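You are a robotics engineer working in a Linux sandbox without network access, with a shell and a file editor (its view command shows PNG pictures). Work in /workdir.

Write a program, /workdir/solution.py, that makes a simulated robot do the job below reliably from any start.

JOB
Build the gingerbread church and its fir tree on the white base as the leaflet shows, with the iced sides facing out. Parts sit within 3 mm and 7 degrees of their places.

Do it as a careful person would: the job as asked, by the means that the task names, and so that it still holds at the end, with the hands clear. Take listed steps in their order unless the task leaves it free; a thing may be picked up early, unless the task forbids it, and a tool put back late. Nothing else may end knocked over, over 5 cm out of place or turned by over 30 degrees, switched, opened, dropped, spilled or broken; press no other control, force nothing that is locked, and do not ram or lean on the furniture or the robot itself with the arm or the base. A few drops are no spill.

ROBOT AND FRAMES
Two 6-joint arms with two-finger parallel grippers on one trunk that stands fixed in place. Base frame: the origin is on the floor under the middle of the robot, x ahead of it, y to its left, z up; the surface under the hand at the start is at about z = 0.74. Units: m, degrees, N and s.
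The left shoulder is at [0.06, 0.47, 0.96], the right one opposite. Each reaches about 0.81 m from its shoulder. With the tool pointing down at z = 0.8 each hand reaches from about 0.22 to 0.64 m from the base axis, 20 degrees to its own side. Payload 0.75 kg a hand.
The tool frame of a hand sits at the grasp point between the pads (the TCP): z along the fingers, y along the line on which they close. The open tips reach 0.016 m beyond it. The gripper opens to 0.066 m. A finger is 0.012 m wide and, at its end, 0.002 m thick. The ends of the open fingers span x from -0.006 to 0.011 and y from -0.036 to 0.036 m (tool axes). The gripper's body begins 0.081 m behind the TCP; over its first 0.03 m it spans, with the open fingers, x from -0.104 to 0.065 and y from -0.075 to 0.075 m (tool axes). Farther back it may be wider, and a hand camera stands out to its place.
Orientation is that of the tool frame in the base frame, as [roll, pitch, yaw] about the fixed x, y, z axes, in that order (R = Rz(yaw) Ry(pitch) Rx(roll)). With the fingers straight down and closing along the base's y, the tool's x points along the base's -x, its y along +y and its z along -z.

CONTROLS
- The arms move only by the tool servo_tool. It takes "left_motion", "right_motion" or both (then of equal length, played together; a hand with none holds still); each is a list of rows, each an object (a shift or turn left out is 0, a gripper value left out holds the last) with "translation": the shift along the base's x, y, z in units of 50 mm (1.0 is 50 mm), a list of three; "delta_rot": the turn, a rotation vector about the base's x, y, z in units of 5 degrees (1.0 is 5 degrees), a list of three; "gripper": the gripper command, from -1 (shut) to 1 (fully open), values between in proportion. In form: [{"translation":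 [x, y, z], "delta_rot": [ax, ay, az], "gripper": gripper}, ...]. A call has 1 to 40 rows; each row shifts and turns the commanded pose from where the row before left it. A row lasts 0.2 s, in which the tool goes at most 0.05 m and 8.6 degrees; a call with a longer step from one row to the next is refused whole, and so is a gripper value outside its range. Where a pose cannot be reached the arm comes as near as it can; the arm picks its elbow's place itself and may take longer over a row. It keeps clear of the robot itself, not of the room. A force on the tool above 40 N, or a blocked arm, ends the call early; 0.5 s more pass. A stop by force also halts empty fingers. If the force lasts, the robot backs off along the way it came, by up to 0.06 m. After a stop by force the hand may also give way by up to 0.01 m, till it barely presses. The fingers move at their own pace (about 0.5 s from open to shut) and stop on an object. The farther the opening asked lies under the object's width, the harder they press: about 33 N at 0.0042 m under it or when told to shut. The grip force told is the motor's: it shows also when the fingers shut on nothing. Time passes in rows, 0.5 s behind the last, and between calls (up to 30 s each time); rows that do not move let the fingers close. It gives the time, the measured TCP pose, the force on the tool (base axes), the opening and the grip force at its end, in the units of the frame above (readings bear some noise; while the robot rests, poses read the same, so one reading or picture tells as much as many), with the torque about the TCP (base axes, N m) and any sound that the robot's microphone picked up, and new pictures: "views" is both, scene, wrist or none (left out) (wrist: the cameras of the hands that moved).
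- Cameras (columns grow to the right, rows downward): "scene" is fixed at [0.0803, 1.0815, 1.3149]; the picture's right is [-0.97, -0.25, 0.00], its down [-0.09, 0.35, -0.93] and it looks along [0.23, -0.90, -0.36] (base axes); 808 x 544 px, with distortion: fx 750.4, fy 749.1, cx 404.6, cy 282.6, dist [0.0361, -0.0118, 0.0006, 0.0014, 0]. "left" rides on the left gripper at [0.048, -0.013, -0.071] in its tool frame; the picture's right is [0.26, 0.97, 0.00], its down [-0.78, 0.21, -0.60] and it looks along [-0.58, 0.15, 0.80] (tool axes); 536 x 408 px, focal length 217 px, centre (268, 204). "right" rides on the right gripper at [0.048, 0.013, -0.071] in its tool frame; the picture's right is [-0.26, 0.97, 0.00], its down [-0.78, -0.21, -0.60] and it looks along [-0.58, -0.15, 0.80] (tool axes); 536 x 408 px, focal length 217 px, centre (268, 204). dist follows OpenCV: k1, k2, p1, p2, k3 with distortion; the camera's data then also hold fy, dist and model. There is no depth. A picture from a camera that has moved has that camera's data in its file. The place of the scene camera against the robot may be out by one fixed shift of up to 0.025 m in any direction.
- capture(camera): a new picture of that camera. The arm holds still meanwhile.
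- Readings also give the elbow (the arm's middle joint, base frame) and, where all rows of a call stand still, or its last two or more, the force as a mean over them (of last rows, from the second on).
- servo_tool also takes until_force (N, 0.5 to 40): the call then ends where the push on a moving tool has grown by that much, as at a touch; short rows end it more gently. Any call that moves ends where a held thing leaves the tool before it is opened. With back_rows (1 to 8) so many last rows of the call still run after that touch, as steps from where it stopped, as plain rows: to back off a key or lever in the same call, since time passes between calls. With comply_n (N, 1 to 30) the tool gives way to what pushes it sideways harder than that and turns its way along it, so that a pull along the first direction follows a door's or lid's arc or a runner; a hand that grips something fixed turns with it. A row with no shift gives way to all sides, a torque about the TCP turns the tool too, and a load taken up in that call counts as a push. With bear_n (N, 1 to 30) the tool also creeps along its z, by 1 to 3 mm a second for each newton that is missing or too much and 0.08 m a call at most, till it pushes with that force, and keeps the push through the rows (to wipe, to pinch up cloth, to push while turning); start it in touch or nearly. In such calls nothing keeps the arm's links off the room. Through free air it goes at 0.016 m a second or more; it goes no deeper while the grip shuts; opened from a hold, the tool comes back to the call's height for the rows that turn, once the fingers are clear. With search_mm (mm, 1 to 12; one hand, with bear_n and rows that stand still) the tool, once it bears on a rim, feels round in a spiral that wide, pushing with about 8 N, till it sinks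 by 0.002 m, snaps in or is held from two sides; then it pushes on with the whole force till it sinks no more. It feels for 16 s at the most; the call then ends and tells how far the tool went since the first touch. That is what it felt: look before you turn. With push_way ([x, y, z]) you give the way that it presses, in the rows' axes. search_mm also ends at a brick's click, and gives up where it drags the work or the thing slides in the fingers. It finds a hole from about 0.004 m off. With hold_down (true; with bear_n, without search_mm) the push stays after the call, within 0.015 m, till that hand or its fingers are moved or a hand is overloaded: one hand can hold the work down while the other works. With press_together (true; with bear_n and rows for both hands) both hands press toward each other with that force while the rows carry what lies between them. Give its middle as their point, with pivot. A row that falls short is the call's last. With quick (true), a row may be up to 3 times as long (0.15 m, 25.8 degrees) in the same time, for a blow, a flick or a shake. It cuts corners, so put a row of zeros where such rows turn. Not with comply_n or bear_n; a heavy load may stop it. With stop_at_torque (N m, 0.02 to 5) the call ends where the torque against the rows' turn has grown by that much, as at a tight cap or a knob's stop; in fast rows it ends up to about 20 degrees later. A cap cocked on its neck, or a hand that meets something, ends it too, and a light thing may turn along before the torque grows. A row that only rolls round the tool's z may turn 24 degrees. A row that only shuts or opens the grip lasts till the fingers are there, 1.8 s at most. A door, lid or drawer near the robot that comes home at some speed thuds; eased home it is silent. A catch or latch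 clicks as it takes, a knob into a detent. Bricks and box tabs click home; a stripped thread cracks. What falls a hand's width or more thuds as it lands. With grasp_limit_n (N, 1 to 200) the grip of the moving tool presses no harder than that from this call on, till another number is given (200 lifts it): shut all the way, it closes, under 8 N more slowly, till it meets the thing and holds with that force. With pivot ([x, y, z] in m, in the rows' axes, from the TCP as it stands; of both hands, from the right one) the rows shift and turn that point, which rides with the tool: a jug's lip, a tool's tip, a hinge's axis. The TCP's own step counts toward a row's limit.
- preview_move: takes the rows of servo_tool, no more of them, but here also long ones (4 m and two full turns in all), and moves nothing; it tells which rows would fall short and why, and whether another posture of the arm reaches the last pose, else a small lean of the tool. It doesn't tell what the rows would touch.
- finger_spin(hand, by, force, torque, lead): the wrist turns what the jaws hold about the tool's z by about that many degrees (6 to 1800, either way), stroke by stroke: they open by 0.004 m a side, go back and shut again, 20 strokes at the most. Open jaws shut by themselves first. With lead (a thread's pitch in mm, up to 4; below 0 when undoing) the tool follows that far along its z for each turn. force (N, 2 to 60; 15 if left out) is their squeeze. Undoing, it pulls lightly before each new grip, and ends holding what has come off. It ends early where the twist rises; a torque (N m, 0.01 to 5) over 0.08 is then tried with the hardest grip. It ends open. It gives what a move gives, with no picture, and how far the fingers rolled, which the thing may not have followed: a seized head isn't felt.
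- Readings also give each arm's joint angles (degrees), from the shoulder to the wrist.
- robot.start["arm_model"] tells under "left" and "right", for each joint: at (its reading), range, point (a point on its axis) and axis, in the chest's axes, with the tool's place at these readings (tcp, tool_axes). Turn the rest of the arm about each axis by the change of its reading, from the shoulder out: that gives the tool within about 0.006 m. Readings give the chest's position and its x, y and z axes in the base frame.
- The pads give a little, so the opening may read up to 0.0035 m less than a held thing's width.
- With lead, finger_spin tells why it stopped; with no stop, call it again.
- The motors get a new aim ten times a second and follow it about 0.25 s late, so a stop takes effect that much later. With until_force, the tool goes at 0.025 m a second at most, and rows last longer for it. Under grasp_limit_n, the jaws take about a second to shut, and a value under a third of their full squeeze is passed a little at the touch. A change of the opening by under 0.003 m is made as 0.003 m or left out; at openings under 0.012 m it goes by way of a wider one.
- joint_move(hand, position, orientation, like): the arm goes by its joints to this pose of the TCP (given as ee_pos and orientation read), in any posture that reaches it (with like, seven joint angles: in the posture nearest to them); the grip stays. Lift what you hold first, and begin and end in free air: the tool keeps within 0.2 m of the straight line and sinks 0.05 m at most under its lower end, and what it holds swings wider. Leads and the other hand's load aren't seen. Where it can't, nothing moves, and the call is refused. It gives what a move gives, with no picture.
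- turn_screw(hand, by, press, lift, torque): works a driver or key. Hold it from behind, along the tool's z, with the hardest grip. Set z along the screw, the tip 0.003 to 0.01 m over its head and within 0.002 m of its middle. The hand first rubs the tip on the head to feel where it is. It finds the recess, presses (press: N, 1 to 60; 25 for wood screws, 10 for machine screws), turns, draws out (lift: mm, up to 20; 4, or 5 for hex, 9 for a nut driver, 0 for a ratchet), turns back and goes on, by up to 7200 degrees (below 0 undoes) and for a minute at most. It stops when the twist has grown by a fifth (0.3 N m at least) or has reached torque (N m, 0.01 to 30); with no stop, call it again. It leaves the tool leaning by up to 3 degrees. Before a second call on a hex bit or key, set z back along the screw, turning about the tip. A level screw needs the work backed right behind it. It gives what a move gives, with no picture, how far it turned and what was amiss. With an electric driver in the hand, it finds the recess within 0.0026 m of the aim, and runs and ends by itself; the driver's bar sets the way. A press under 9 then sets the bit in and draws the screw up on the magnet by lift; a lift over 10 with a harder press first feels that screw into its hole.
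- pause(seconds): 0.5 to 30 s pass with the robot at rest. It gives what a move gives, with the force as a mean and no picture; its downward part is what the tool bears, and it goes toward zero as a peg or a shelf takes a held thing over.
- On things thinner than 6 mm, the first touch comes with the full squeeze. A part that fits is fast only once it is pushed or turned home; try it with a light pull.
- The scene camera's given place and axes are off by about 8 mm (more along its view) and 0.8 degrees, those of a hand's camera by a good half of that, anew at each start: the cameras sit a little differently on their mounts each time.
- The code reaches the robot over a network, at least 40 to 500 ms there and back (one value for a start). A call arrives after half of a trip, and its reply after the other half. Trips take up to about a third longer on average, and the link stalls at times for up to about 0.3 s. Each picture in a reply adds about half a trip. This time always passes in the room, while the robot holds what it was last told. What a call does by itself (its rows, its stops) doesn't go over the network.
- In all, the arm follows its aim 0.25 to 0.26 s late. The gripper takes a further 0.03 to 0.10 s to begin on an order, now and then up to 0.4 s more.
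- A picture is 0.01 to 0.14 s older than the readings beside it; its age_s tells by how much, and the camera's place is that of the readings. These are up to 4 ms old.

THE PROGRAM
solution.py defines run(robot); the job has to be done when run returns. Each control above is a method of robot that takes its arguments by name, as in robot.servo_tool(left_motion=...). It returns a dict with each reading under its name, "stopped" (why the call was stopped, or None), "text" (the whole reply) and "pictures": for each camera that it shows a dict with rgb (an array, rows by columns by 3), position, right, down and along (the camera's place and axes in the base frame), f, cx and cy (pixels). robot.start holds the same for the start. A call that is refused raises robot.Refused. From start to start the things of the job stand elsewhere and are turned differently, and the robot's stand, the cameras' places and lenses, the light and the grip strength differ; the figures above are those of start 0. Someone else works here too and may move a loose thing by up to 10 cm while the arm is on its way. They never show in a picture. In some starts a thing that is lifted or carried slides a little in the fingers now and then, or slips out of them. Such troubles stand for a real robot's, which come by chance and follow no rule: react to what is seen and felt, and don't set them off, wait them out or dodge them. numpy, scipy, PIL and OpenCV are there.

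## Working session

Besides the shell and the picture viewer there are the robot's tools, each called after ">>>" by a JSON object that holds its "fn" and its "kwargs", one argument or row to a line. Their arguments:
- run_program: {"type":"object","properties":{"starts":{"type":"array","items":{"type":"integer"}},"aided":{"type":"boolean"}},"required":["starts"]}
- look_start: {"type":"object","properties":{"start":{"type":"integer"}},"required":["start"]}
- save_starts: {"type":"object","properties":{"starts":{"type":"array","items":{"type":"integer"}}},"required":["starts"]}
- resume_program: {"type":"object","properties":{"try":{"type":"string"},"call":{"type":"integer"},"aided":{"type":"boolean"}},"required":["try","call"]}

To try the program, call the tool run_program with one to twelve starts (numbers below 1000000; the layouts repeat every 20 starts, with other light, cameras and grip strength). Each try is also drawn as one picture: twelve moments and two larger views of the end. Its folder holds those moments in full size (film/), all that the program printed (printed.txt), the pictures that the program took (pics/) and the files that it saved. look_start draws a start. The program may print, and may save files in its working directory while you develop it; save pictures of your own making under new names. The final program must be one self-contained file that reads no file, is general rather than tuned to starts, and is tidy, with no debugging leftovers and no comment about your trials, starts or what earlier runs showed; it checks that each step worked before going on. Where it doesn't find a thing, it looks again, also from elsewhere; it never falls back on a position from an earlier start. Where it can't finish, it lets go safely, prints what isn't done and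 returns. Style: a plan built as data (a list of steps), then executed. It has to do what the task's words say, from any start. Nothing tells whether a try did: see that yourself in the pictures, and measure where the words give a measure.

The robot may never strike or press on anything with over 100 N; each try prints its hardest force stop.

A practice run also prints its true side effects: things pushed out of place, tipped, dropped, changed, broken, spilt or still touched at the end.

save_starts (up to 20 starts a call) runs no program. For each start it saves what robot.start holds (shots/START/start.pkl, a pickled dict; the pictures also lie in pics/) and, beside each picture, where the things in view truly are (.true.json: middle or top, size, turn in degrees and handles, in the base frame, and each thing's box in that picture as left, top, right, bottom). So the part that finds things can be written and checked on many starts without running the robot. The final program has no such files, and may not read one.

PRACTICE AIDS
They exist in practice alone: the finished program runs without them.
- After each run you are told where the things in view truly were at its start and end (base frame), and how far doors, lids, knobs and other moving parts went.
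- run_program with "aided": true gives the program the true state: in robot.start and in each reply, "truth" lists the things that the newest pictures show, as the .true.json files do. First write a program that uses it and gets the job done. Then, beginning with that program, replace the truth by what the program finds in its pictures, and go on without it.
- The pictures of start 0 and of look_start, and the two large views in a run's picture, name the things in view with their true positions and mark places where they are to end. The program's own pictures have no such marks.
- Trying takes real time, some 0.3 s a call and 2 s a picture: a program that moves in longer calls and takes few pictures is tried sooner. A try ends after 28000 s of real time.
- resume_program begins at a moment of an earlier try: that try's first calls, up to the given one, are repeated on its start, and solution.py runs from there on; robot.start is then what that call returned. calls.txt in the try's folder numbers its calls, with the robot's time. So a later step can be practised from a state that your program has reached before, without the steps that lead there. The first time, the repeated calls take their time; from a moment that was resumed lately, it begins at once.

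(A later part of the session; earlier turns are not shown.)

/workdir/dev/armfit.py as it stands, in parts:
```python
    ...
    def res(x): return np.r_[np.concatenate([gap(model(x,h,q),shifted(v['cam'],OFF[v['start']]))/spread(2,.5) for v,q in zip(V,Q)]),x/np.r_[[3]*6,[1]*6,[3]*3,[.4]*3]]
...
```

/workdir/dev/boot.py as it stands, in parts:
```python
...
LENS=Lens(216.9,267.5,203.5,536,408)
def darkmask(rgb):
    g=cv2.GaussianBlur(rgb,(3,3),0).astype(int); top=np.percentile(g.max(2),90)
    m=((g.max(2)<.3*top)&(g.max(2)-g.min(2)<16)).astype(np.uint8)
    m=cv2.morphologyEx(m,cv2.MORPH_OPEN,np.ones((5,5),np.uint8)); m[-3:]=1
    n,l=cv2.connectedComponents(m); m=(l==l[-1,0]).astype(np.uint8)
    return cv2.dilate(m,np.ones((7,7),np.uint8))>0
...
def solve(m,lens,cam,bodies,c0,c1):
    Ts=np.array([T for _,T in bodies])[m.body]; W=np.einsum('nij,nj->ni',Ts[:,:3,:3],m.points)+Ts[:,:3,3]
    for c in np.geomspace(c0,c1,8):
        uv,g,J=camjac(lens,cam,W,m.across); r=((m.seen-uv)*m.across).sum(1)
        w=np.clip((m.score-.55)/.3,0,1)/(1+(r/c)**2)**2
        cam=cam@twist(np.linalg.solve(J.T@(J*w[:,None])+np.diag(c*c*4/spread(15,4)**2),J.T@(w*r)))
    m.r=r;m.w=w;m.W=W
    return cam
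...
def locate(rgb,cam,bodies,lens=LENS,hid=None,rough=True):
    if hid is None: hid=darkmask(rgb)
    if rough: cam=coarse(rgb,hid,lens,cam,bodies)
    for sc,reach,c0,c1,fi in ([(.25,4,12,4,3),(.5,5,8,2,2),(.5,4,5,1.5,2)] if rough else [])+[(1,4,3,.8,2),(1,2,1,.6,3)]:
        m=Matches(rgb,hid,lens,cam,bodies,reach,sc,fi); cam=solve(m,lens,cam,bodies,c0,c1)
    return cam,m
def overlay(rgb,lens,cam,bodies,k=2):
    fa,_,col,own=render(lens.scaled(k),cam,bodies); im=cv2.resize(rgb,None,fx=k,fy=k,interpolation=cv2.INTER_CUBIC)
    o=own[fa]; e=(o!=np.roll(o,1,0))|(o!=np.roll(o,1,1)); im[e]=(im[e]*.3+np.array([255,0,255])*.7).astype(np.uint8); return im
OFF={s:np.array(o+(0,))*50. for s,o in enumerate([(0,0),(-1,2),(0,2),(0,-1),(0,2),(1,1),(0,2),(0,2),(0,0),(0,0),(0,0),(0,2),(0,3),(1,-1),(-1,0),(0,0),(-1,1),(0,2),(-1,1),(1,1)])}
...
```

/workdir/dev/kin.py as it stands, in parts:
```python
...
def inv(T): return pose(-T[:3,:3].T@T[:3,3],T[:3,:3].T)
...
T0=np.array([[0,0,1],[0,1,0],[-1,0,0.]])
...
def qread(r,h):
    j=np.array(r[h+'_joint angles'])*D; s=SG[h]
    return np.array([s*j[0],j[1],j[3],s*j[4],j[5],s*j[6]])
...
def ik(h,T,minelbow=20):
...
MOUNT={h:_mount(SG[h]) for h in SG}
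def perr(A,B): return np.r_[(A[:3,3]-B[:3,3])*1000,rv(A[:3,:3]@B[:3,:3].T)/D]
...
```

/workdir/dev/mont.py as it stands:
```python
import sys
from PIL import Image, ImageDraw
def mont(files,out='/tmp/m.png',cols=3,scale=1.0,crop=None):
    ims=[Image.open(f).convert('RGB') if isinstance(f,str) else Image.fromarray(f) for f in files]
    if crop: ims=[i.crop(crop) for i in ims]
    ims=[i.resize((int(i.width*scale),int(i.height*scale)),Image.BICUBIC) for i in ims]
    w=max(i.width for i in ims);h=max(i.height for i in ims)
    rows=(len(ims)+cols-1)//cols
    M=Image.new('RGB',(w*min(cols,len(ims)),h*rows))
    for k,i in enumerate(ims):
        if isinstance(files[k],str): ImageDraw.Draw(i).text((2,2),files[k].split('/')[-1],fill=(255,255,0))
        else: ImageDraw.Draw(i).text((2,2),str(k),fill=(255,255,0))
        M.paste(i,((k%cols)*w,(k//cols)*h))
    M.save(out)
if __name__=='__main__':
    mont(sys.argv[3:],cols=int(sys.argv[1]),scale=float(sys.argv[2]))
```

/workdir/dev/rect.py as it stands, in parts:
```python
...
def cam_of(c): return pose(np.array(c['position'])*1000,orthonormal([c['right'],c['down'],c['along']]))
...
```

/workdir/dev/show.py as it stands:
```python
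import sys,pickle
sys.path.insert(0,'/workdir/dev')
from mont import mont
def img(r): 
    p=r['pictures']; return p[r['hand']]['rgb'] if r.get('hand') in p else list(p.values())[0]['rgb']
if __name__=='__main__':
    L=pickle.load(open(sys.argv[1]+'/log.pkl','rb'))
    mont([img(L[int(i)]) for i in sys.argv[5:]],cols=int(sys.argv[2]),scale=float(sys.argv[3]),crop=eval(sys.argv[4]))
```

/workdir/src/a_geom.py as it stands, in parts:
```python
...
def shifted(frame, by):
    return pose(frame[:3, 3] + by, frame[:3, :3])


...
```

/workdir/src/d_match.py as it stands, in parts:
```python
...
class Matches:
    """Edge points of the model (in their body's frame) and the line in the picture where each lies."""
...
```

```bash
cd /workdir/dev && export OPENBLAS_NUM_THREADS=1 && cat > t3.py <<'E'
from armfit import *
s=int(sys.argv[1])
L=pickle.load(open(f'/workdir/runs/006_start{s}/log.pkl','rb')); B=list(kit(P).values()); h='left'
np.set_printoptions(precision=2,suppress=True,linewidth=220,sign=' ',floatmode='fixed')
corr=None;out=[]
for i,r in enumerate(L):
    if i==0 or not r['pictures']: continue
    c=r['pictures'][h]; c0=shifted(cam_of(c),-OFF[s])
    if corr is None:
        cam,m=locate(c['rgb'],c0,B); cam,m=locate(c['rgb'],cam,B)
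    else: cam,m=locate(c['rgb'],c0@corr,B,rough=r['tag'] in('press','side','g'))
    cam,m=locate(c['rgb'],cam,B,rough=False)
    corr=inv(c0)@cam
    out.append(dict(i=i,tag=r['tag'],cam=cam,c0=c0,cmd=r['cmd'],q=(m.w>.3).mean(),f=r[h+'_wrist_force'],qr=kin.qread(r,h)))
pickle.dump(out,open(f'ramp{s}.pkl','wb'))
E
(python3 t3.py 4 & python3 t3.py 11; wait)
cat > t4.py <<'E'
from armfit import *
s=int(sys.argv[1]);h='left'
np.set_printoptions(precision=2,suppress=True,linewidth=220,sign=' ',floatmode='fixed')
O=pickle.load(open(f'ramp{s}.pkl','rb'))
def m_(T): T=shifted(T,OFF[s]);T[:3,3]/=1000;return T@kin.inv(kin.MOUNT[h])
for o in O:
    Tt,Tr=m_(o['cam']),m_(o['c0']); qt,qr,qc=kin.ik(h,Tt),kin.ik(h,Tr),kin.ik(h,o['cmd'])
    if o['tag'].startswith('pre') and o['tag']!='press': q0=(qt,qr,qc);T0=(Tt,Tr)
    print(o['i'],o['tag'],'%.2f'%o['q'],'cmd %.2f'%((qc-q0[2]).sum()/DEG),(qr-q0[1])/DEG,(qt-q0[0])/DEG,(kin.perr(Tt,T0[0]))[:3],(kin.perr(Tt,T0[0])-kin.perr(Tr,T0[1]))[:3])
E
python3 t4.py 4
```

```text
21 pre0 0.81 cmd 0.00 [ 0.00  0.00  0.00  0.00  0.00  0.00] [ 0.00  0.00  0.00  0.00  0.00  0.00] [ 0.00  0.00  0.00] [ 0.00  0.00  0.00]
22 j0 0.80 cmd 0.05 [-0.01 -0.00  0.02  0.00 -0.01 -0.01] [-0.00  0.01 -0.00  0.00 -0.00  0.00] [-0.01  0.01 -0.10] [ 0.09 -0.00  0.01]
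23 j0 0.80 cmd 0.10 [-0.01  0.02  0.01  0.01  0.00 -0.01] [-0.00  0.03 -0.02  0.01  0.01 -0.00] [-0.04  0.01 -0.23] [ 0.09 -0.02 -0.02]
24 j0 0.79 cmd 0.15 [-0.00  0.05 -0.02  0.01  0.01 -0.00] [ 0.00  0.05 -0.03  0.00  0.02  0.00] [-0.02  0.02 -0.29] [ 0.02 -0.01  0.02]
25 j0 0.80 cmd 0.10 [-0.00  0.05 -0.03  0.01  0.03 -0.00] [-0.00  0.06 -0.03  0.01  0.02  0.00] [-0.00  0.02 -0.36] [ 0.04 -0.02 -0.04]
26 j0 0.80 cmd 0.05 [-0.00  0.06 -0.03  0.01  0.03 -0.00] [ 0.00  0.07 -0.04  0.00  0.02  0.01] [ 0.01  0.04 -0.43] [ 0.06 -0.01 -0.01]
27 j0 0.80 cmd -0.00 [-0.02  0.13 -0.01  0.03  0.04 -0.04] [-0.00  0.14 -0.06  0.01  0.05 -0.01] [-0.08  0.09 -0.94] [ 0.26 -0.07  0.13]
28 j0 0.80 cmd -0.05 [-0.02  0.13 -0.02  0.03  0.06 -0.04] [-0.01  0.15 -0.07  0.01  0.09 -0.01] [-0.20  0.14 -0.96] [ 0.16 -0.03  0.12]
29 j0 0.80 cmd -0.10 [-0.05  0.15 -0.05  0.03  0.08 -0.14] [-0.05  0.17 -0.10  0.02  0.11 -0.12] [-0.40 -0.15 -1.02] [ 0.08 -0.08  0.06]
30 j0 0.80 cmd -0.15 [-0.08  0.17 -0.07  0.00  0.06 -0.16] [-0.09  0.17 -0.08  0.02  0.10 -0.16] [-0.65 -0.43 -1.12] [-0.07 -0.02  0.07]
31 j0 0.80 cmd -0.20 [-0.14  0.18 -0.01  0.01 -0.11 -0.07] [-0.15  0.18 -0.07  0.01 -0.01 -0.08] [-0.74 -1.07 -1.22] [-0.01 -0.05  0.31]
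32 j0 0.79 cmd -0.25 [-0.32  0.18 -0.01  0.02 -0.10 -0.09] [-0.25  0.19 -0.08  0.01 -0.03 -0.06] [-1.20 -1.81 -1.35] [ 0.49  0.43  0.17]
33 j0 0.79 cmd -0.30 [-0.33  0.19  0.01  0.02 -0.11 -0.09] [-0.33  0.20 -0.05  0.02 -0.06 -0.07] [-1.64 -2.24 -1.54] [ 0.17 -0.01  0.19]
34 j0 0.80 cmd -0.35 [-0.34  0.19  0.03  0.02 -0.12 -0.09] [-0.33  0.20 -0.02  0.03 -0.07 -0.08] [-1.74 -2.22 -1.67] [ 0.18  0.00  0.17]
35 j0 0.80 cmd -0.40 [-0.37  0.20  0.03  0.02 -0.12 -0.08] [-0.37  0.21 -0.02  0.03 -0.07 -0.07] [-1.99 -2.45 -1.78] [ 0.15 -0.01  0.17]
36 j0 0.79 cmd -0.45 [-0.41  0.22  0.01  0.00 -0.11 -0.07] [-0.41  0.21 -0.00  0.02 -0.08 -0.07] [-2.23 -2.69 -1.86] [ 0.11  0.10  0.10]
37 pre1 0.80 cmd 0.00 [ 0.00  0.00  0.00  0.00  0.00  0.00] [ 0.00  0.00  0.00  0.00  0.00  0.00] [ 0.00  0.00  0.00] [ 0.00  0.00  0.00]
38 j1 0.79 cmd 0.20 [-0.00  0.02 -0.01 -0.00 -0.06 -0.00] [ 0.00  0.03  0.01 -0.00 -0.08 -0.00] [ 0.13 -0.05 -0.35] [-0.01  0.08 -0.17]
39 j1 0.79 cmd 0.40 [ 0.05  0.23  0.04 -0.10 -0.16  0.18] [ 0.05  0.18  0.10 -0.08 -0.21  0.18] [-0.10  0.29 -2.04] [-0.05  0.07  0.17]
40 j1 0.79 cmd 0.60 [ 0.07  0.26  0.14 -0.10 -0.26  0.21] [ 0.08  0.24  0.21 -0.09 -0.31  0.21] [-0.26  0.68 -3.06] [-0.08  0.14 -0.12]
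41 j1 0.79 cmd 0.40 [ 0.07  0.26  0.18 -0.11 -0.27  0.21] [ 0.08  0.25  0.23 -0.10 -0.32  0.21] [-0.34  0.78 -3.26] [-0.02  0.12 -0.10]
42 j1 0.80 cmd 0.20 [ 0.09  0.28  0.13 -0.12  0.06  0.20] [ 0.08  0.27  0.20 -0.09  0.01  0.20] [-1.16  1.36 -3.28] [-0.13  0.06 -0.15]
43 j1 0.79 cmd -0.00 [ 0.08  0.32 -0.07 -0.11  0.39  0.20] [ 0.09  0.28  0.03 -0.10  0.33  0.20] [-1.30  1.48 -2.53] [-0.21  0.16 -0.02]
44 j1 0.78 cmd -0.20 [ 0.08  0.31 -0.11 -0.21  0.33  0.29] [ 0.09  0.29  0.01 -0.20  0.26  0.30] [-1.16  1.04 -2.51] [-0.21  0.23 -0.29]
45 j1 0.79 cmd -0.40 [ 0.07  0.31 -0.11 -0.06  0.18 -0.22] [ 0.09  0.28  0.01 -0.13  0.19  0.03] [-0.85  1.09 -2.50] [-0.56  0.29 -0.26]
46 j1 0.79 cmd -0.60 [ 0.07  0.30 -0.11 -0.02  0.21 -0.24] [ 0.09  0.29 -0.01 -0.01  0.14 -0.22] [-0.42  1.23 -2.45] [-0.13  0.28 -0.32]
47 j1 0.79 cmd -0.80 [ 0.05  0.30 -0.24 -0.00  0.14 -0.26] [ 0.09  0.28 -0.15 -0.00  0.36 -0.23] [-0.39  1.21 -1.67] [-0.83  1.01 -0.17]
48 j1 0.79 cmd -1.00 [ 0.04  0.27 -0.08 -0.00 -0.07 -0.27] [ 0.09  0.26  0.00 -0.00 -0.13 -0.22] [ 0.37  0.68 -2.27] [ 0.06  0.43 -0.31]
49 j1 0.79 cmd -1.20 [ 0.07  0.25 -0.10 -0.02  0.25 -0.25] [ 0.09  0.24 -0.01 -0.00  0.13 -0.23] [-0.30  1.13 -2.07] [ 0.08  0.17 -0.34]
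50 j1 0.79 cmd -1.40 [ 0.11  0.28 -0.17 -0.09  0.12 -0.21] [ 0.09  0.22 -0.02 -0.09  0.05 -0.22] [-0.14  0.69 -1.78] [-0.48  0.11 -0.11]
51 j1 0.79 cmd -1.60 [ 0.07  0.09 -0.13 -0.09  0.11 -0.24] [ 0.09  0.05  0.00 -0.10  0.03 -0.22] [ 0.09  0.51 -0.49] [-0.20  0.35 -0.29]
52 j1 0.79 cmd -1.80 [ 0.07 -0.06 -0.06 -0.18  0.28 -0.20] [ 0.09 -0.00 -0.01 -0.15  0.22 -0.18] [-0.37  0.67  0.10] [-0.01  0.33 -0.70]
53 pre2 0.80 cmd 0.00 [ 0.00  0.00  0.00  0.00  0.00  0.00] [ 0.00  0.00  0.00  0.00  0.00  0.00] [ 0.00  0.00  0.00] [ 0.00  0.00  0.00]
54 j2 0.80 cmd 0.12 [-0.01  0.01  0.45  0.02 -0.28  0.00] [ 0.00  0.03  0.39 -0.00 -0.22 -0.00] [-1.20  0.90 -2.09] [ 0.06 -0.03  0.09]
55 j2 0.80 cmd 0.24 [-0.02  0.01  0.44  0.17 -0.22 -0.01] [ 0.00  0.03  0.41  0.19 -0.18  0.00] [-1.04  1.56 -2.23] [ 0.16  0.19 -0.01]
56 j2 0.79 cmd 0.36 [ 0.00  0.03  0.43  0.10  0.07  0.02] [ 0.01  0.04  0.42  0.13  0.02 -0.00] [-1.75  1.87 -2.27] [ 0.19 -0.07  0.05]
57 j2 0.79 cmd 0.24 [-0.00  0.08  0.41  0.10  0.11  0.02] [ 0.01  0.08  0.38  0.10  0.16  0.03] [-2.10  2.01 -2.50] [ 0.02  0.02  0.16]
58 j2 0.79 cmd 0.12 [-0.00  0.08  0.41  0.10  0.12  0.02] [ 0.01  0.10  0.37  0.10  0.15  0.03] [-2.07  1.99 -2.56] [ 0.05 -0.00  0.10]
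59 j2 0.80 cmd -0.00 [ 0.00  0.16  0.21  0.10  0.15  0.02] [ 0.01  0.17  0.18  0.10  0.18  0.02] [-1.41  1.51 -2.35] [ 0.02 -0.02  0.07]
60 j2 0.79 cmd -0.12 [ 0.00  0.21 -0.08  0.08  0.34  0.05] [ 0.01  0.24 -0.11  0.10  0.35  0.03] [-0.68  0.99 -1.54] [ 0.11  0.03 -0.04]
61 j2 0.79 cmd -0.24 [ 0.01  0.26 -0.33  0.10  0.39  0.03] [ 0.01  0.25 -0.32  0.10  0.39  0.03] [ 0.14  0.41 -0.70] [-0.02  0.03  0.01]
62 j2 0.79 cmd -0.36 [ 0.02  0.28 -0.35  0.10  0.40  0.04] [ 0.01  0.28 -0.35  0.11  0.41  0.02] [ 0.18  0.36 -0.75] [-0.08 -0.01  0.06]
63 j2 0.81 cmd -0.48 [ 0.01  0.29 -0.43  0.10  0.41  0.04] [ 0.01  0.28 -0.40  0.11  0.39  0.02] [ 0.42  0.18 -0.58] [-0.10  0.04  0.01]
64 j2 0.79 cmd -0.60 [ 0.01  0.26 -0.42  0.02  0.03  0.10] [ 0.01  0.30 -0.47  0.00  0.06  0.08] [ 1.48 -0.92 -0.44] [ 0.01 -0.07 -0.12]
65 j2 0.80 cmd -0.72 [ 0.02  0.25 -0.42  0.02  0.10  0.10] [ 0.01  0.31 -0.48  0.01  0.10  0.08] [ 1.41 -0.88 -0.45] [ 0.11 -0.17 -0.20]
66 j2 0.80 cmd -0.84 [ 0.01  0.32 -0.82  0.00  0.41  0.09] [ 0.01  0.31 -0.78  0.01  0.39  0.08] [ 1.98 -1.29  0.99] [-0.03  0.14 -0.06]
67 j2 0.81 cmd -0.96 [-0.01  0.29 -1.03  0.02  0.54  0.07] [ 0.02  0.31 -1.00  0.01  0.52  0.09] [ 2.60 -1.72  2.00] [ 0.07  0.28 -0.32]
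68 pre3 0.80 cmd 0.00 [ 0.00  0.00  0.00  0.00  0.00  0.00] [ 0.00  0.00  0.00  0.00  0.00  0.00] [ 0.00  0.00  0.00] [ 0.00  0.00  0.00]
69 j3 0.79 cmd 0.20 [-0.00  0.00  0.06  0.64 -0.04 -0.18] [ 0.01  0.00  0.02  0.66  0.00 -0.15] [ 1.19  1.87 -0.17] [ 0.16  0.14  0.14]
70 j3 0.80 cmd 0.40 [-0.01  0.01  0.11  0.63 -0.10 -0.19] [ 0.01  0.00  0.09  0.65 -0.07 -0.15] [ 1.07  1.93 -0.50] [ 0.14  0.22  0.11]
71 j3 0.80 cmd 0.60 [-0.01 -0.00  0.15  0.63 -0.12 -0.19] [ 0.01  0.01  0.09  0.65 -0.07 -0.15] [ 1.03  1.97 -0.60] [ 0.22  0.15  0.13]
72 j3 0.79 cmd 0.40 [-0.00  0.01  0.15  0.63 -0.12 -0.19] [ 0.01  0.01  0.10  0.65 -0.06 -0.15] [ 0.98  2.02 -0.66] [ 0.18  0.19  0.18]
73 j3 0.79 cmd 0.20 [ 0.00  0.03  0.16  0.64 -0.11 -0.21] [ 0.01  0.01  0.14  0.65 -0.08 -0.15] [ 0.86  2.12 -0.80] [ 0.09  0.12  0.25]
74 j3 0.80 cmd -0.00 [ 0.01  0.01  0.20  0.63 -0.12 -0.21] [ 0.02  0.01  0.16  0.64 -0.08 -0.15] [ 0.72  2.19 -0.95] [ 0.07  0.10  0.11]
75 j3 0.79 cmd -0.20 [-0.00  0.03  0.18  0.63 -0.11 -0.22] [ 0.01  0.02  0.17  0.64 -0.08 -0.15] [ 0.67  2.19 -1.02] [ 0.02  0.19  0.14]
76 j3 0.80 cmd -0.40 [-0.02  0.02  0.21  0.03 -0.22 -0.05] [ 0.01  0.02  0.19  0.07 -0.15 -0.00] [-0.31  0.59 -1.06] [ 0.08  0.33  0.13]
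77 j3 0.80 cmd -0.60 [-0.02  0.01  0.25  0.02 -0.25 -0.06] [ 0.01  0.03  0.20  0.04 -0.19 -0.01] [-0.29  0.46 -1.18] [ 0.21  0.21  0.11]
78 j3 0.79 cmd -0.80 [ 0.02  0.05  0.19 -0.34 -0.05 -0.01] [ 0.01  0.02  0.22 -0.33 -0.03 -0.00] [-1.50 -0.15 -1.14] [-0.15 -0.02  0.16]
79 j3 0.79 cmd -1.00 [ 0.02  0.05  0.18 -0.34 -0.04 -0.00] [ 0.01  0.03  0.21 -0.34 -0.02  0.01] [-1.51 -0.17 -1.14] [-0.15 -0.04  0.17]
80 j3 0.79 cmd -1.20 [ 0.02  0.00  0.26 -0.94 -0.13  0.15] [ 0.00  0.03  0.21 -0.88 -0.08  0.16] [-2.41 -1.74 -1.11] [ 0.12 -0.10  0.13]
81 j3 0.79 cmd -1.40 [ 0.02  0.02  0.26 -0.95 -0.13  0.15] [ 0.00  0.03  0.21 -0.93 -0.08  0.17] [-2.50 -1.87 -1.16] [ 0.05 -0.24  0.19]
82 pre4 0.80 cmd 0.00 [ 0.00  0.00  0.00  0.00  0.00  0.00] [ 0.00  0.00  0.00  0.00  0.00  0.00] [ 0.00  0.00  0.00] [ 0.00  0.00  0.00]
83 j4 0.78 cmd 0.10 [ 0.00  0.00 -0.01 -0.00  0.01 -0.00] [ 0.00 -0.00  0.00 -0.01  0.04  0.01] [-0.13  0.09  0.00] [-0.12  0.09  0.01]
84 j4 0.79 cmd 0.20 [-0.01 -0.00  0.01 -0.01  0.03 -0.00] [-0.00  0.00  0.01 -0.00  0.06 -0.00] [-0.22  0.14 -0.07] [-0.09  0.12 -0.05]
85 j4 0.79 cmd 0.30 [-0.01 -0.01  0.06 -0.01  0.01 -0.01] [-0.00  0.00  0.03 -0.01  0.06 -0.00] [-0.32  0.19 -0.15] [ 0.06  0.04  0.09]
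86 j4 0.78 cmd 0.20 [-0.01 -0.01  0.09 -0.01  0.03 -0.01] [ 0.00 -0.01  0.11 -0.01  0.04  0.01] [-0.60  0.40 -0.40] [-0.09  0.13 -0.04]
87 j4 0.78 cmd 0.10 [-0.05 -0.01  0.13 -0.02  0.03 -0.04] [ 0.00 -0.01  0.11 -0.01  0.09  0.01] [-0.75  0.51 -0.42] [ 0.21  0.41  0.07]
88 j4 0.80 cmd -0.00 [-0.05 -0.02  0.13 -0.02  0.05 -0.04] [-0.00 -0.00  0.09 -0.00  0.10 -0.00] [-0.73  0.47 -0.39] [ 0.23  0.37 -0.00]
89 j4 0.79 cmd -0.10 [-0.06 -0.01  0.11 -0.01  0.05 -0.05] [-0.00  0.00  0.08 -0.01  0.11  0.01] [-0.69  0.46 -0.35] [ 0.26  0.47  0.03]
90 j4 0.79 cmd -0.20 [-0.05 -0.01  0.06 -0.01  0.17 -0.04] [-0.00  0.00  0.03 -0.01  0.23  0.01] [-0.84  0.56 -0.14] [ 0.20  0.40  0.09]
91 j4 0.79 cmd -0.30 [-0.06 -0.01  0.02 -0.10 -0.04 -0.04] [-0.01  0.01  0.02 -0.09 -0.04 -0.00] [-0.19 -0.28 -0.18] [ 0.25  0.42 -0.23]
92 j4 0.80 cmd -0.40 [-0.05 -0.01  0.02 -0.11 -0.05 -0.04] [-0.00  0.01  0.02 -0.10 -0.04  0.00] [-0.20 -0.28 -0.20] [ 0.24  0.42 -0.16]
93 j4 0.79 cmd -0.50 [-0.05 -0.00 -0.00 -0.11 -0.04 -0.02] [-0.01  0.02 -0.00 -0.09 -0.04 -0.01] [-0.12 -0.35 -0.15] [ 0.21  0.36 -0.20]
94 j4 0.79 cmd -0.60 [-0.04  0.01 -0.04  0.07 -0.57 -0.04] [-0.00  0.02  0.01  0.08 -0.59 -0.01] [ 1.73 -0.97 -0.29] [ 0.09  0.43 -0.35]
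95 j4 0.79 cmd -0.70 [-0.03  0.02 -0.02  0.08 -0.58 -0.03] [-0.00  0.02  0.03  0.08 -0.61 -0.00] [ 1.67 -0.91 -0.40] [ 0.04  0.38 -0.36]
96 pre5 0.78 cmd 0.00 [ 0.00  0.00  0.00  0.00  0.00  0.00] [ 0.00  0.00  0.00  0.00  0.00  0.00] [ 0.00  0.00  0.00] [ 0.00  0.00  0.00]
97 j5 0.79 cmd 0.20 [-0.00 -0.01  0.01  0.00 -0.02  0.00] [-0.00 -0.00 -0.00  0.00 -0.01  0.00] [ 0.06 -0.04  0.04] [ 0.04 -0.03  0.03]
98 j5 0.78 cmd 0.40 [-0.00  0.02 -0.03  0.01 -0.01 -0.00] [ 0.00  0.00 -0.02 -0.00 -0.01  0.01] [ 0.13 -0.08  0.08] [ 0.00  0.04  0.06]
99 j5 0.79 cmd 0.60 [ 0.01  0.00 -0.07 -0.08 -0.23  0.50] [ 0.01  0.00 -0.02 -0.09 -0.29  0.51] [ 0.79 -0.83  0.02] [-0.05  0.05 -0.29]
100 j5 0.80 cmd 0.40 [ 0.00 -0.01 -0.05 -0.09 -0.23  0.49] [ 0.01  0.01 -0.01 -0.09 -0.29  0.51] [ 0.75 -0.81 -0.05] [ 0.02  0.07 -0.35]
101 j5 0.78 cmd 0.20 [ 0.00  0.01 -0.05 -0.09 -0.23  0.49] [ 0.01  0.01 -0.00 -0.10 -0.30  0.52] [ 0.72 -0.75 -0.12] [-0.00  0.11 -0.31]
102 j5 0.79 cmd -0.00 [-0.00 -0.05  0.05 -0.10 -0.27  0.19] [ 0.01  0.01  0.02 -0.09 -0.30  0.18] [ 0.63 -0.73 -0.17] [ 0.19 -0.01 -0.36]
103 j5 0.79 cmd -0.20 [ 0.00 -0.03  0.05 -0.10 -0.27  0.19] [ 0.01  0.01  0.02 -0.09 -0.30  0.18] [ 0.58 -0.69 -0.24] [ 0.16  0.02 -0.32]
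104 j5 0.80 cmd -0.40 [ 0.03 -0.02  0.06 -0.09 -0.28 -0.12] [ 0.00  0.01  0.03 -0.08 -0.29 -0.16] [ 0.50 -0.68 -0.31] [-0.03 -0.28 -0.18]
105 j5 0.79 cmd -0.60 [ 0.02 -0.03  0.08 -0.09 -0.28 -0.13] [ 0.00  0.02  0.04 -0.08 -0.29 -0.16] [ 0.47 -0.62 -0.38] [ 0.05 -0.23 -0.24]
106 j5 0.80 cmd -0.80 [ 0.01 -0.01  0.08 -0.08 -0.22 -0.49] [ 0.00  0.02  0.04 -0.09 -0.19 -0.51] [ 0.18 -0.43 -0.36] [ 0.00 -0.09 -0.09]
107 j5 0.79 cmd -1.00 [ 0.01 -0.01  0.08 -0.08 -0.23 -0.49] [ 0.01  0.02  0.04 -0.09 -0.19 -0.51] [ 0.19 -0.43 -0.34] [ 0.01 -0.09 -0.08]
109 press 0.78 cmd -0.00 [ 0.02  2.16  0.95 -0.08 -3.81 -0.11] [ 0.01  2.16  1.03 -0.10 -3.87 -0.09] [  1.69  -1.29 -24.11] [-0.11  0.15 -0.43]
110 press 0.77 cmd 0.00 [ 0.02  2.73  1.17 -0.07 -4.53 -0.12] [ 0.00  2.76  1.16 -0.09 -4.54 -0.10] [  1.64  -1.25 -30.07] [ 0.10 -0.06 -0.37]
111 press 0.73 cmd 0.00 [ 0.01  3.35  1.31 -0.08 -5.33 -0.12] [ 0.00  3.32  1.42 -0.09 -5.42 -0.08] [  1.64  -1.16 -36.17] [ 0.07  0.27 -0.28]
112 press 0.72 cmd 0.00 [ 0.03  3.94  1.45 -0.08 -6.02 -0.10] [ 0.00  3.88  1.58 -0.08 -6.14 -0.08] [  1.55  -1.04 -41.90] [ 0.02  0.04 -0.08]
113 press 0.71 cmd 0.00 [ 0.04  4.32  1.53 -0.07 -6.52 -0.09] [-0.00  4.20  1.71 -0.08 -6.63 -0.10] [  1.48  -0.99 -45.34] [-0.21  0.13  0.14]
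114 press 0.70 cmd 0.00 [ 0.03  4.32  1.56 -0.06 -6.66 -0.10] [-0.01  4.14  1.83 -0.07 -6.81 -0.10] [  1.58  -1.05 -45.38] [-0.32  0.23  0.23]
115 press 0.71 cmd 0.00 [ 0.02  4.30  1.57 -0.06 -6.77 -0.13] [-0.01  4.08  1.97 -0.05 -7.03 -0.09] [  1.66  -1.10 -45.47] [-0.44  0.46  0.09]
116 press 0.62 cmd -0.00 [ 0.07  4.33  1.53 -0.09 -7.13 -0.06] [ 0.01  3.90  2.37 -0.05 -7.72  0.20] [  2.18  -1.19 -45.75] [-1.28  0.98 -0.18]
117 press 0.48 cmd -2.26 [ 0.04  4.42  1.22 -0.25 -7.34  0.07] [ 0.09  4.18  1.87 -0.40 -7.66  0.86] [  3.61  -2.61 -45.94] [-1.30  1.58 -1.03]
118 press 0.29 cmd -2.81 [-0.03  4.93  0.26  0.01 -7.63  0.07] [ 0.03  4.81  0.81 -0.22 -7.06  1.75] [  5.55  -4.14 -46.81] [-3.67  3.15 -1.77]
119 side 0.27 cmd -2.75 [ 0.03  5.06  0.00 -0.20 -7.70  0.34] [ 0.07  4.94  0.61 -0.50 -7.16  2.16] [  6.29  -5.19 -47.01] [-4.03  3.01 -1.97]
120 side 0.27 cmd -2.68 [ 0.03  5.14 -0.18 -0.15 -7.53  0.33] [ 0.11  5.13  0.23 -0.45 -6.69  2.20] [  6.61  -4.91 -46.95] [-3.96  3.31 -1.99]
121 side 0.26 cmd -2.28 [ 0.14  5.19 -0.26 -0.46 -7.61  0.96] [ 0.22  5.19  0.12 -0.78 -6.73  2.88] [  7.17  -5.28 -46.99] [-4.02  3.28 -2.04]
122 side 0.22 cmd -2.05 [ 0.30  5.52 -0.90 -0.52 -7.77  1.69] [ 0.35  5.66 -0.71 -0.97 -6.22  4.19] [  8.95  -5.97 -47.36] [-5.67  3.63 -2.38]
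127 g 0.24 cmd 13.36 [  3.80  10.93 -22.57  -9.05  26.11   4.47] [  4.02  11.93 -23.75  -8.77  27.86   5.24] [  4.37   2.49  18.85] [-0.29  2.82  0.69]
128 g 0.22 cmd 13.72 [  3.87  11.03 -23.06  -9.45  26.50   5.17] [  4.22  11.29 -22.61  -9.41  27.22   7.02] [  2.92   2.88  19.62] [-1.93  4.22 -0.22]
129 g 0.23 cmd 13.20 [  3.86  10.99 -23.65  -9.43  26.89   4.88] [  5.05  12.08 -24.56 -10.59  29.02   7.30] [  6.24   4.74  23.33] [ 0.23  6.87  0.32]
130 g 0.19 cmd 13.22 [  3.97  11.01 -23.08  -9.45  26.29   4.93] [  4.31   9.78 -20.33  -9.20  25.35   6.87] [  2.69   4.59  21.51] [-3.40  5.76  1.59]
131 g 0.17 cmd 13.31 [  3.96  11.07 -22.59  -9.19  25.87   4.56] [  4.62  10.38 -20.52  -9.55  25.51   6.85] [  2.99   6.16  17.43] [-2.76  6.10  0.61]
132 g 0.13 cmd 13.87 [  3.94  11.03 -22.69  -9.26  26.29   4.88] [  4.25  10.84 -21.39  -9.23  26.33   6.78] [  1.94   4.46  17.56] [-2.80  4.28 -0.44]
133 g 0.14 cmd 13.65 [  3.95  11.02 -23.10  -9.23  26.56   4.91] [  4.32  11.96 -23.79  -9.42  28.16   6.73] [  4.12   3.15  19.54] [-1.53  3.31 -0.50]
```

```bash
cd /workdir && python3 dev/show.py runs/006_start4 3 1 None 112 117 122 127 130 133; cat runs/006_start4/printed.txt | tail -5
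```

```text
ODD ['stops so far: 6, the hardest at 43 N'] None
ODD ['stops so far: 6, the hardest at 43 N'] None
ODD ['stops so far: 6, the hardest at 43 N'] None
ODD ['stops so far: 6, the hardest at 43 N'] None
ODD ['stops so far: 6, the hardest at 43 N'] None
```

View /tmp/m.png

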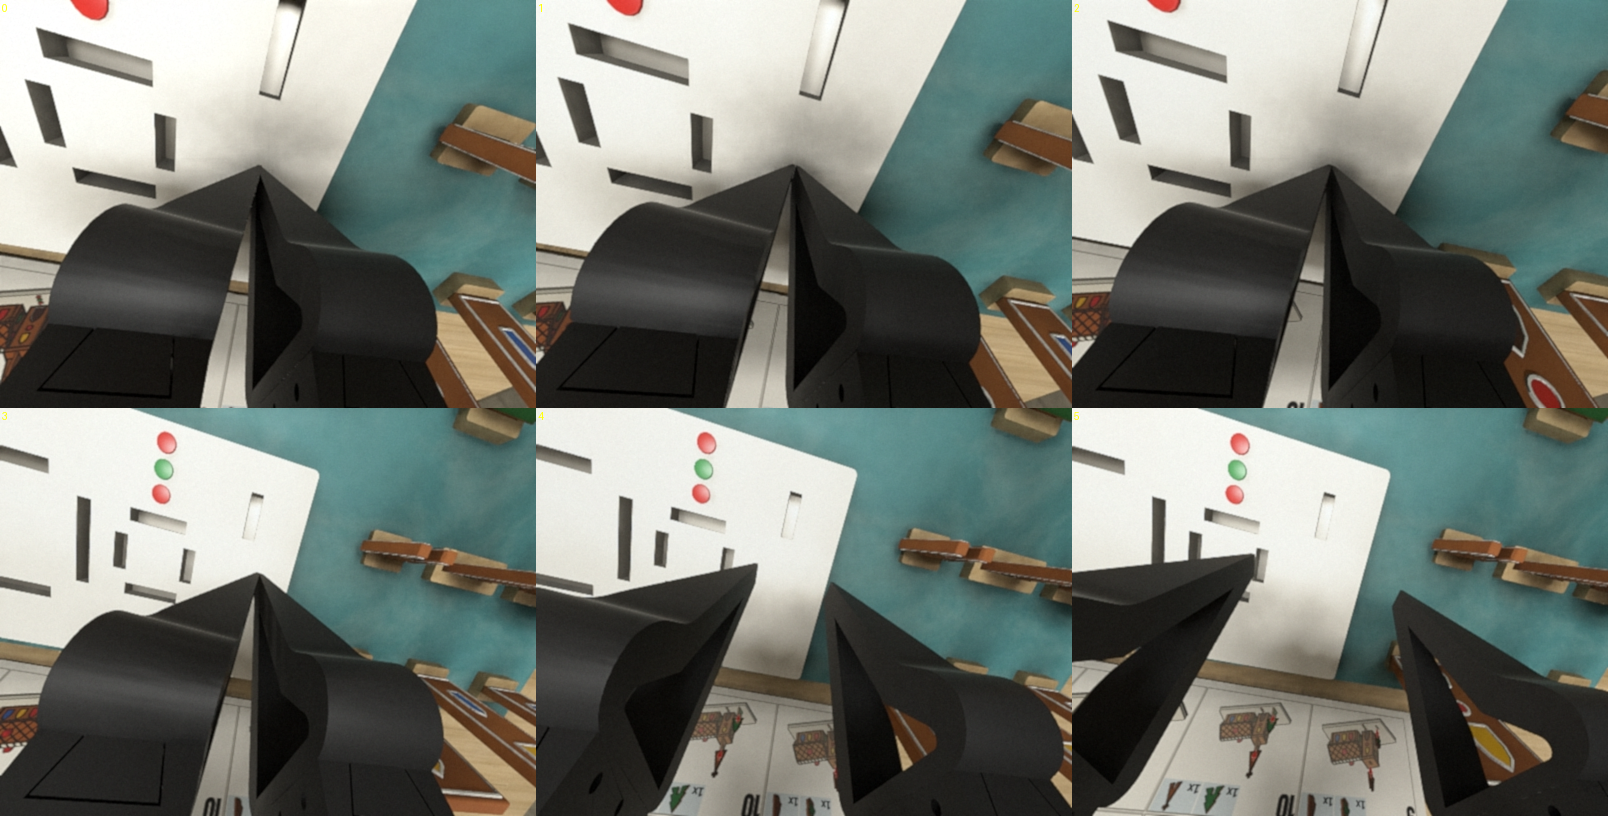

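```bash
cd /workdir/dev && export OPENBLAS_NUM_THREADS=1 && cat > t5.py <<'E'
from armfit import *
ims=[]
for s in (4,11):
  L=pickle.load(open(f'/workdir/runs/006_start{s}/log.pkl','rb')); B=list(kit(P).values()); h='left'
  O={o['i']:o for o in pickle.load(open(f'ramp{s}.pkl','rb'))}
  corr=inv(O[109]['c0'])@O[109]['cam']
  for i in sorted(O):
    if i<109: continue
    c=L[i]['pictures'][h]; cam=O[i]['c0']@corr
    hid=darkmask(c['rgb']); res=[]
    for sel in (lambda b:b==2,lambda b:b>2):
        cc=cam
        for sc,reach,c0,c1,fi in [(.25,4,12,4,3),(.25,4,12,4,3),(.5,5,8,2,2),(.5,4,5,1.5,2),(1,4,3,.8,2),(1,2,1,.6,3)]:
            m=Matches(c['rgb'],hid,LENS,cc,B,reach,sc,fi); m.score=m.score*sel(m.body); cc=solve(m,LENS,cc,B,c0,c1)
        res.append((cc,(m.w[sel(m.body)]>.3).mean()))
    e=gap(res[1][0]@inv(res[0][0])@at(460,-50),at(460,-50))
    print(s,i,L[i]['tag'],e[:3],e[3:]/DEG,round(res[0][1],2),round(res[1][1],2),L[i]['left_wrist_force'])
    if i in(112,122,sorted(O)[-1]): ims.append(overlay(c['rgb'],LENS,res[0][0],B,1))
mont(ims,cols=3)
E
python3 t5.py
```

```text
4 109 press [-0.0245 -0.0704 -0.1303] [-0.2473  0.0109 -0.1316] 0.84 0.76 [1.3, 0.2, 2.2]
4 110 press [-0.0798 -0.0666  0.14  ] [-0.3291 -0.0763 -0.1779] 0.82 0.76 [1.2, -0.8, 2.8]
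4 111 press [-0.1384 -0.0852  0.5655] [-0.4292 -0.0254 -0.2055] 0.78 0.75 [0.1, -1.1, 3.6]
4 112 press [-0.2437  0.0801  0.4467] [-0.4817  0.0128 -0.217 ] 0.76 0.77 [1.0, -1.0, 2.8]
4 113 press [-0.2764  0.1729  0.1826] [-0.4461 -0.0257 -0.2418] 0.75 0.75 [-0.9, 1.1, 10.2]
4 114 press [-0.2606  0.1114  0.293 ] [-0.4716 -0.0355 -0.2468] 0.75 0.75 [-4.8, 3.2, 18.3]
4 115 press [-0.1435  0.002   0.3564] [-0.5006  0.0161 -0.2306] 0.74 0.76 [-10.0, 6.8, 26.0]
4 116 press [ 0.6797 -0.6695  0.3584] [-0.4622 -0.0512 -0.3569] 0.76 0.76 [-15.5, 13.1, 33.3]
4 117 press [ 1.8364 -1.8418 -0.0142] [-0.3667 -0.1325 -0.5583] 0.78 0.75 [1.1, -1.2, 1.1]
4 118 press [ 5.8104 -5.0581  0.4882] [-0.4012 -0.1427 -0.8879] 0.78 0.73 [-3.7, 3.2, 1.0]
4 119 side [ 6.2178 -5.4084  0.4982] [-0.3844 -0.184  -0.9955] 0.78 0.7 [-1.0, 0.3, 4.9]
4 120 side [ 6.3122 -5.4288  0.4318] [-0.3863 -0.119  -0.9886] 0.78 0.71 [-3.5, 3.1, 2.0]
4 121 side [ 6.3395 -5.4628  0.1807] [-0.3239 -0.1378 -1.0239] 0.77 0.71 [-2.1, 2.4, 2.7]
4 122 side [ 8.9708 -6.6581 -0.553 ] [-0.1917 -0.0382 -1.4607] 0.77 0.72 [9.1, -6.7, 1.8]
4 127 g [ 9.1079 -6.8532  0.229 ] [-0.089  -0.0255 -1.2828] 0.82 0.7 [-12.0, 7.9, 0.7]
4 128 g [ 9.1511 -6.8387  0.2632] [-0.1197  0.082  -1.2672] 0.82 0.69 [-10.6, 5.5, 0.0]
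4 129 g [ 9.2605 -6.8581  0.308 ] [-0.0537  0.0073 -1.2547] 0.77 0.65 [-12.0, 7.9, 0.6]
4 130 g [ 9.2512 -6.8267 -0.4731] [ 0.1034 -0.0159 -1.2437] 0.76 0.6 [4.8, -3.7, 1.3]
4 131 g [ 9.2155 -6.9104 -0.148 ] [-0.0105  0.0515 -1.2529] 0.75 0.53 [8.3, -5.4, 0.2]
4 132 g [ 9.2253 -6.9348  0.1366] [-0.1746 -0.0735 -1.2227] 0.71 0.56 [10.0, -7.2, -1.0]
4 133 g [ 9.2318 -6.8064 -0.102 ] [-0.1023 -0.066  -1.2145] 0.72 0.57 [-1.9, 2.3, -3.3]
11 109 press [-0.22   -0.2193  0.5884] [-0.5134  0.0628 -0.2581] 0.78 0.62 [1.1, -0.4, 3.7]
11 110 press [-0.146  -0.3048  0.9257] [-0.592   0.087  -0.2331] 0.72 0.65 [0.8, -1.1, 3.2]
11 111 press [-0.011  -0.4309  0.9551] [-0.5597  0.1265 -0.178 ] 0.71 0.65 [1.1, -0.9, 2.8]
11 112 press [ 0.628  -1.2792  2.4369] [-0.7087  0.2385  0.038 ] 0.71 0.65 [1.7, -0.3, 3.0]
11 113 press [ 1.395  -1.5108  2.0818] [-0.5467  0.4945  0.2845] 0.73 0.67 [-5.0, 4.0, 11.9]
11 114 press [ 1.2669 -1.6093  2.282 ] [-0.5818  0.4489  0.2298] 0.73 0.66 [-4.0, 3.9, 22.7]
11 115 press [ 1.8685 -2.0973  2.1351] [-0.5156  0.5192  0.2227] 0.74 0.69 [-8.8, 7.0, 29.1]
11 116 press [ 2.4478 -2.6096  2.0542] [-0.4707  0.5168  0.1637] 0.75 0.69 [1.7, -1.5, -1.1]
11 117 press [ 3.7066 -4.3616  4.1809] [-0.9243  0.2494 -0.0946] 0.75 0.74 [6.2, -5.0, 2.7]
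11 118 press [ 11.1699 -10.1079   6.066 ] [-1.3279  0.1186 -0.5969] 0.73 0.9 [4.4, -4.1, 1.3]
11 119 side [ 9.6028 -5.1868 10.2944] [ 1.6197  0.5409 -1.149 ] 0.33 0.92 [6.1, -4.9, 1.0]
11 120 side [10.6287 -5.4275  9.807 ] [ 1.7846  0.9918 -0.947 ] 0.32 0.87 [6.7, -4.0, 0.8]
11 121 side [11.3435 -6.6367 12.7196] [ 1.2403  0.9923 -0.816 ] 0.31 0.86 [5.1, -4.3, 1.3]
11 122 side [10.4525 -5.0589 11.1005] [ 1.3735  0.2848 -1.1353] 0.32 0.69 [5.8, -4.1, 1.2]
11 127 g [10.6574 -9.2014  3.3179] [-0.6407 -0.0687 -1.0037] 0.73 0.55 [-12.9, 8.5, -0.3]
11 128 g [10.4985 -9.2342  3.8682] [-0.7676 -0.085  -1.0343] 0.64 0.49 [-7.6, 3.9, -1.4]
11 129 g [10.1307 -8.6787  0.6758] [-0.2231 -0.0546 -1.0782] 0.63 0.48 [-5.5, 4.4, -1.6]
11 130 g [-0.9481 -8.2909  0.197 ] [-0.4359  0.029  -1.048 ] 0.24 0.46 [-8.6, 6.7, -1.0]
11 131 g [-6.4061 -8.197  -0.0374] [-0.3006 -0.5587 -1.1512] 0.26 0.44 [4.8, -3.7, -0.3]
11 132 g [-2.0993 -8.1584  0.5053] [-0.5357  0.0931 -1.0379] 0.27 0.49 [11.8, -7.4, -1.0]
11 133 g [-7.1168 -8.1549  1.0904] [-0.7601  0.4093 -0.9317] 0.24 0.5 [-5.0, 1.9, -3.7]
```

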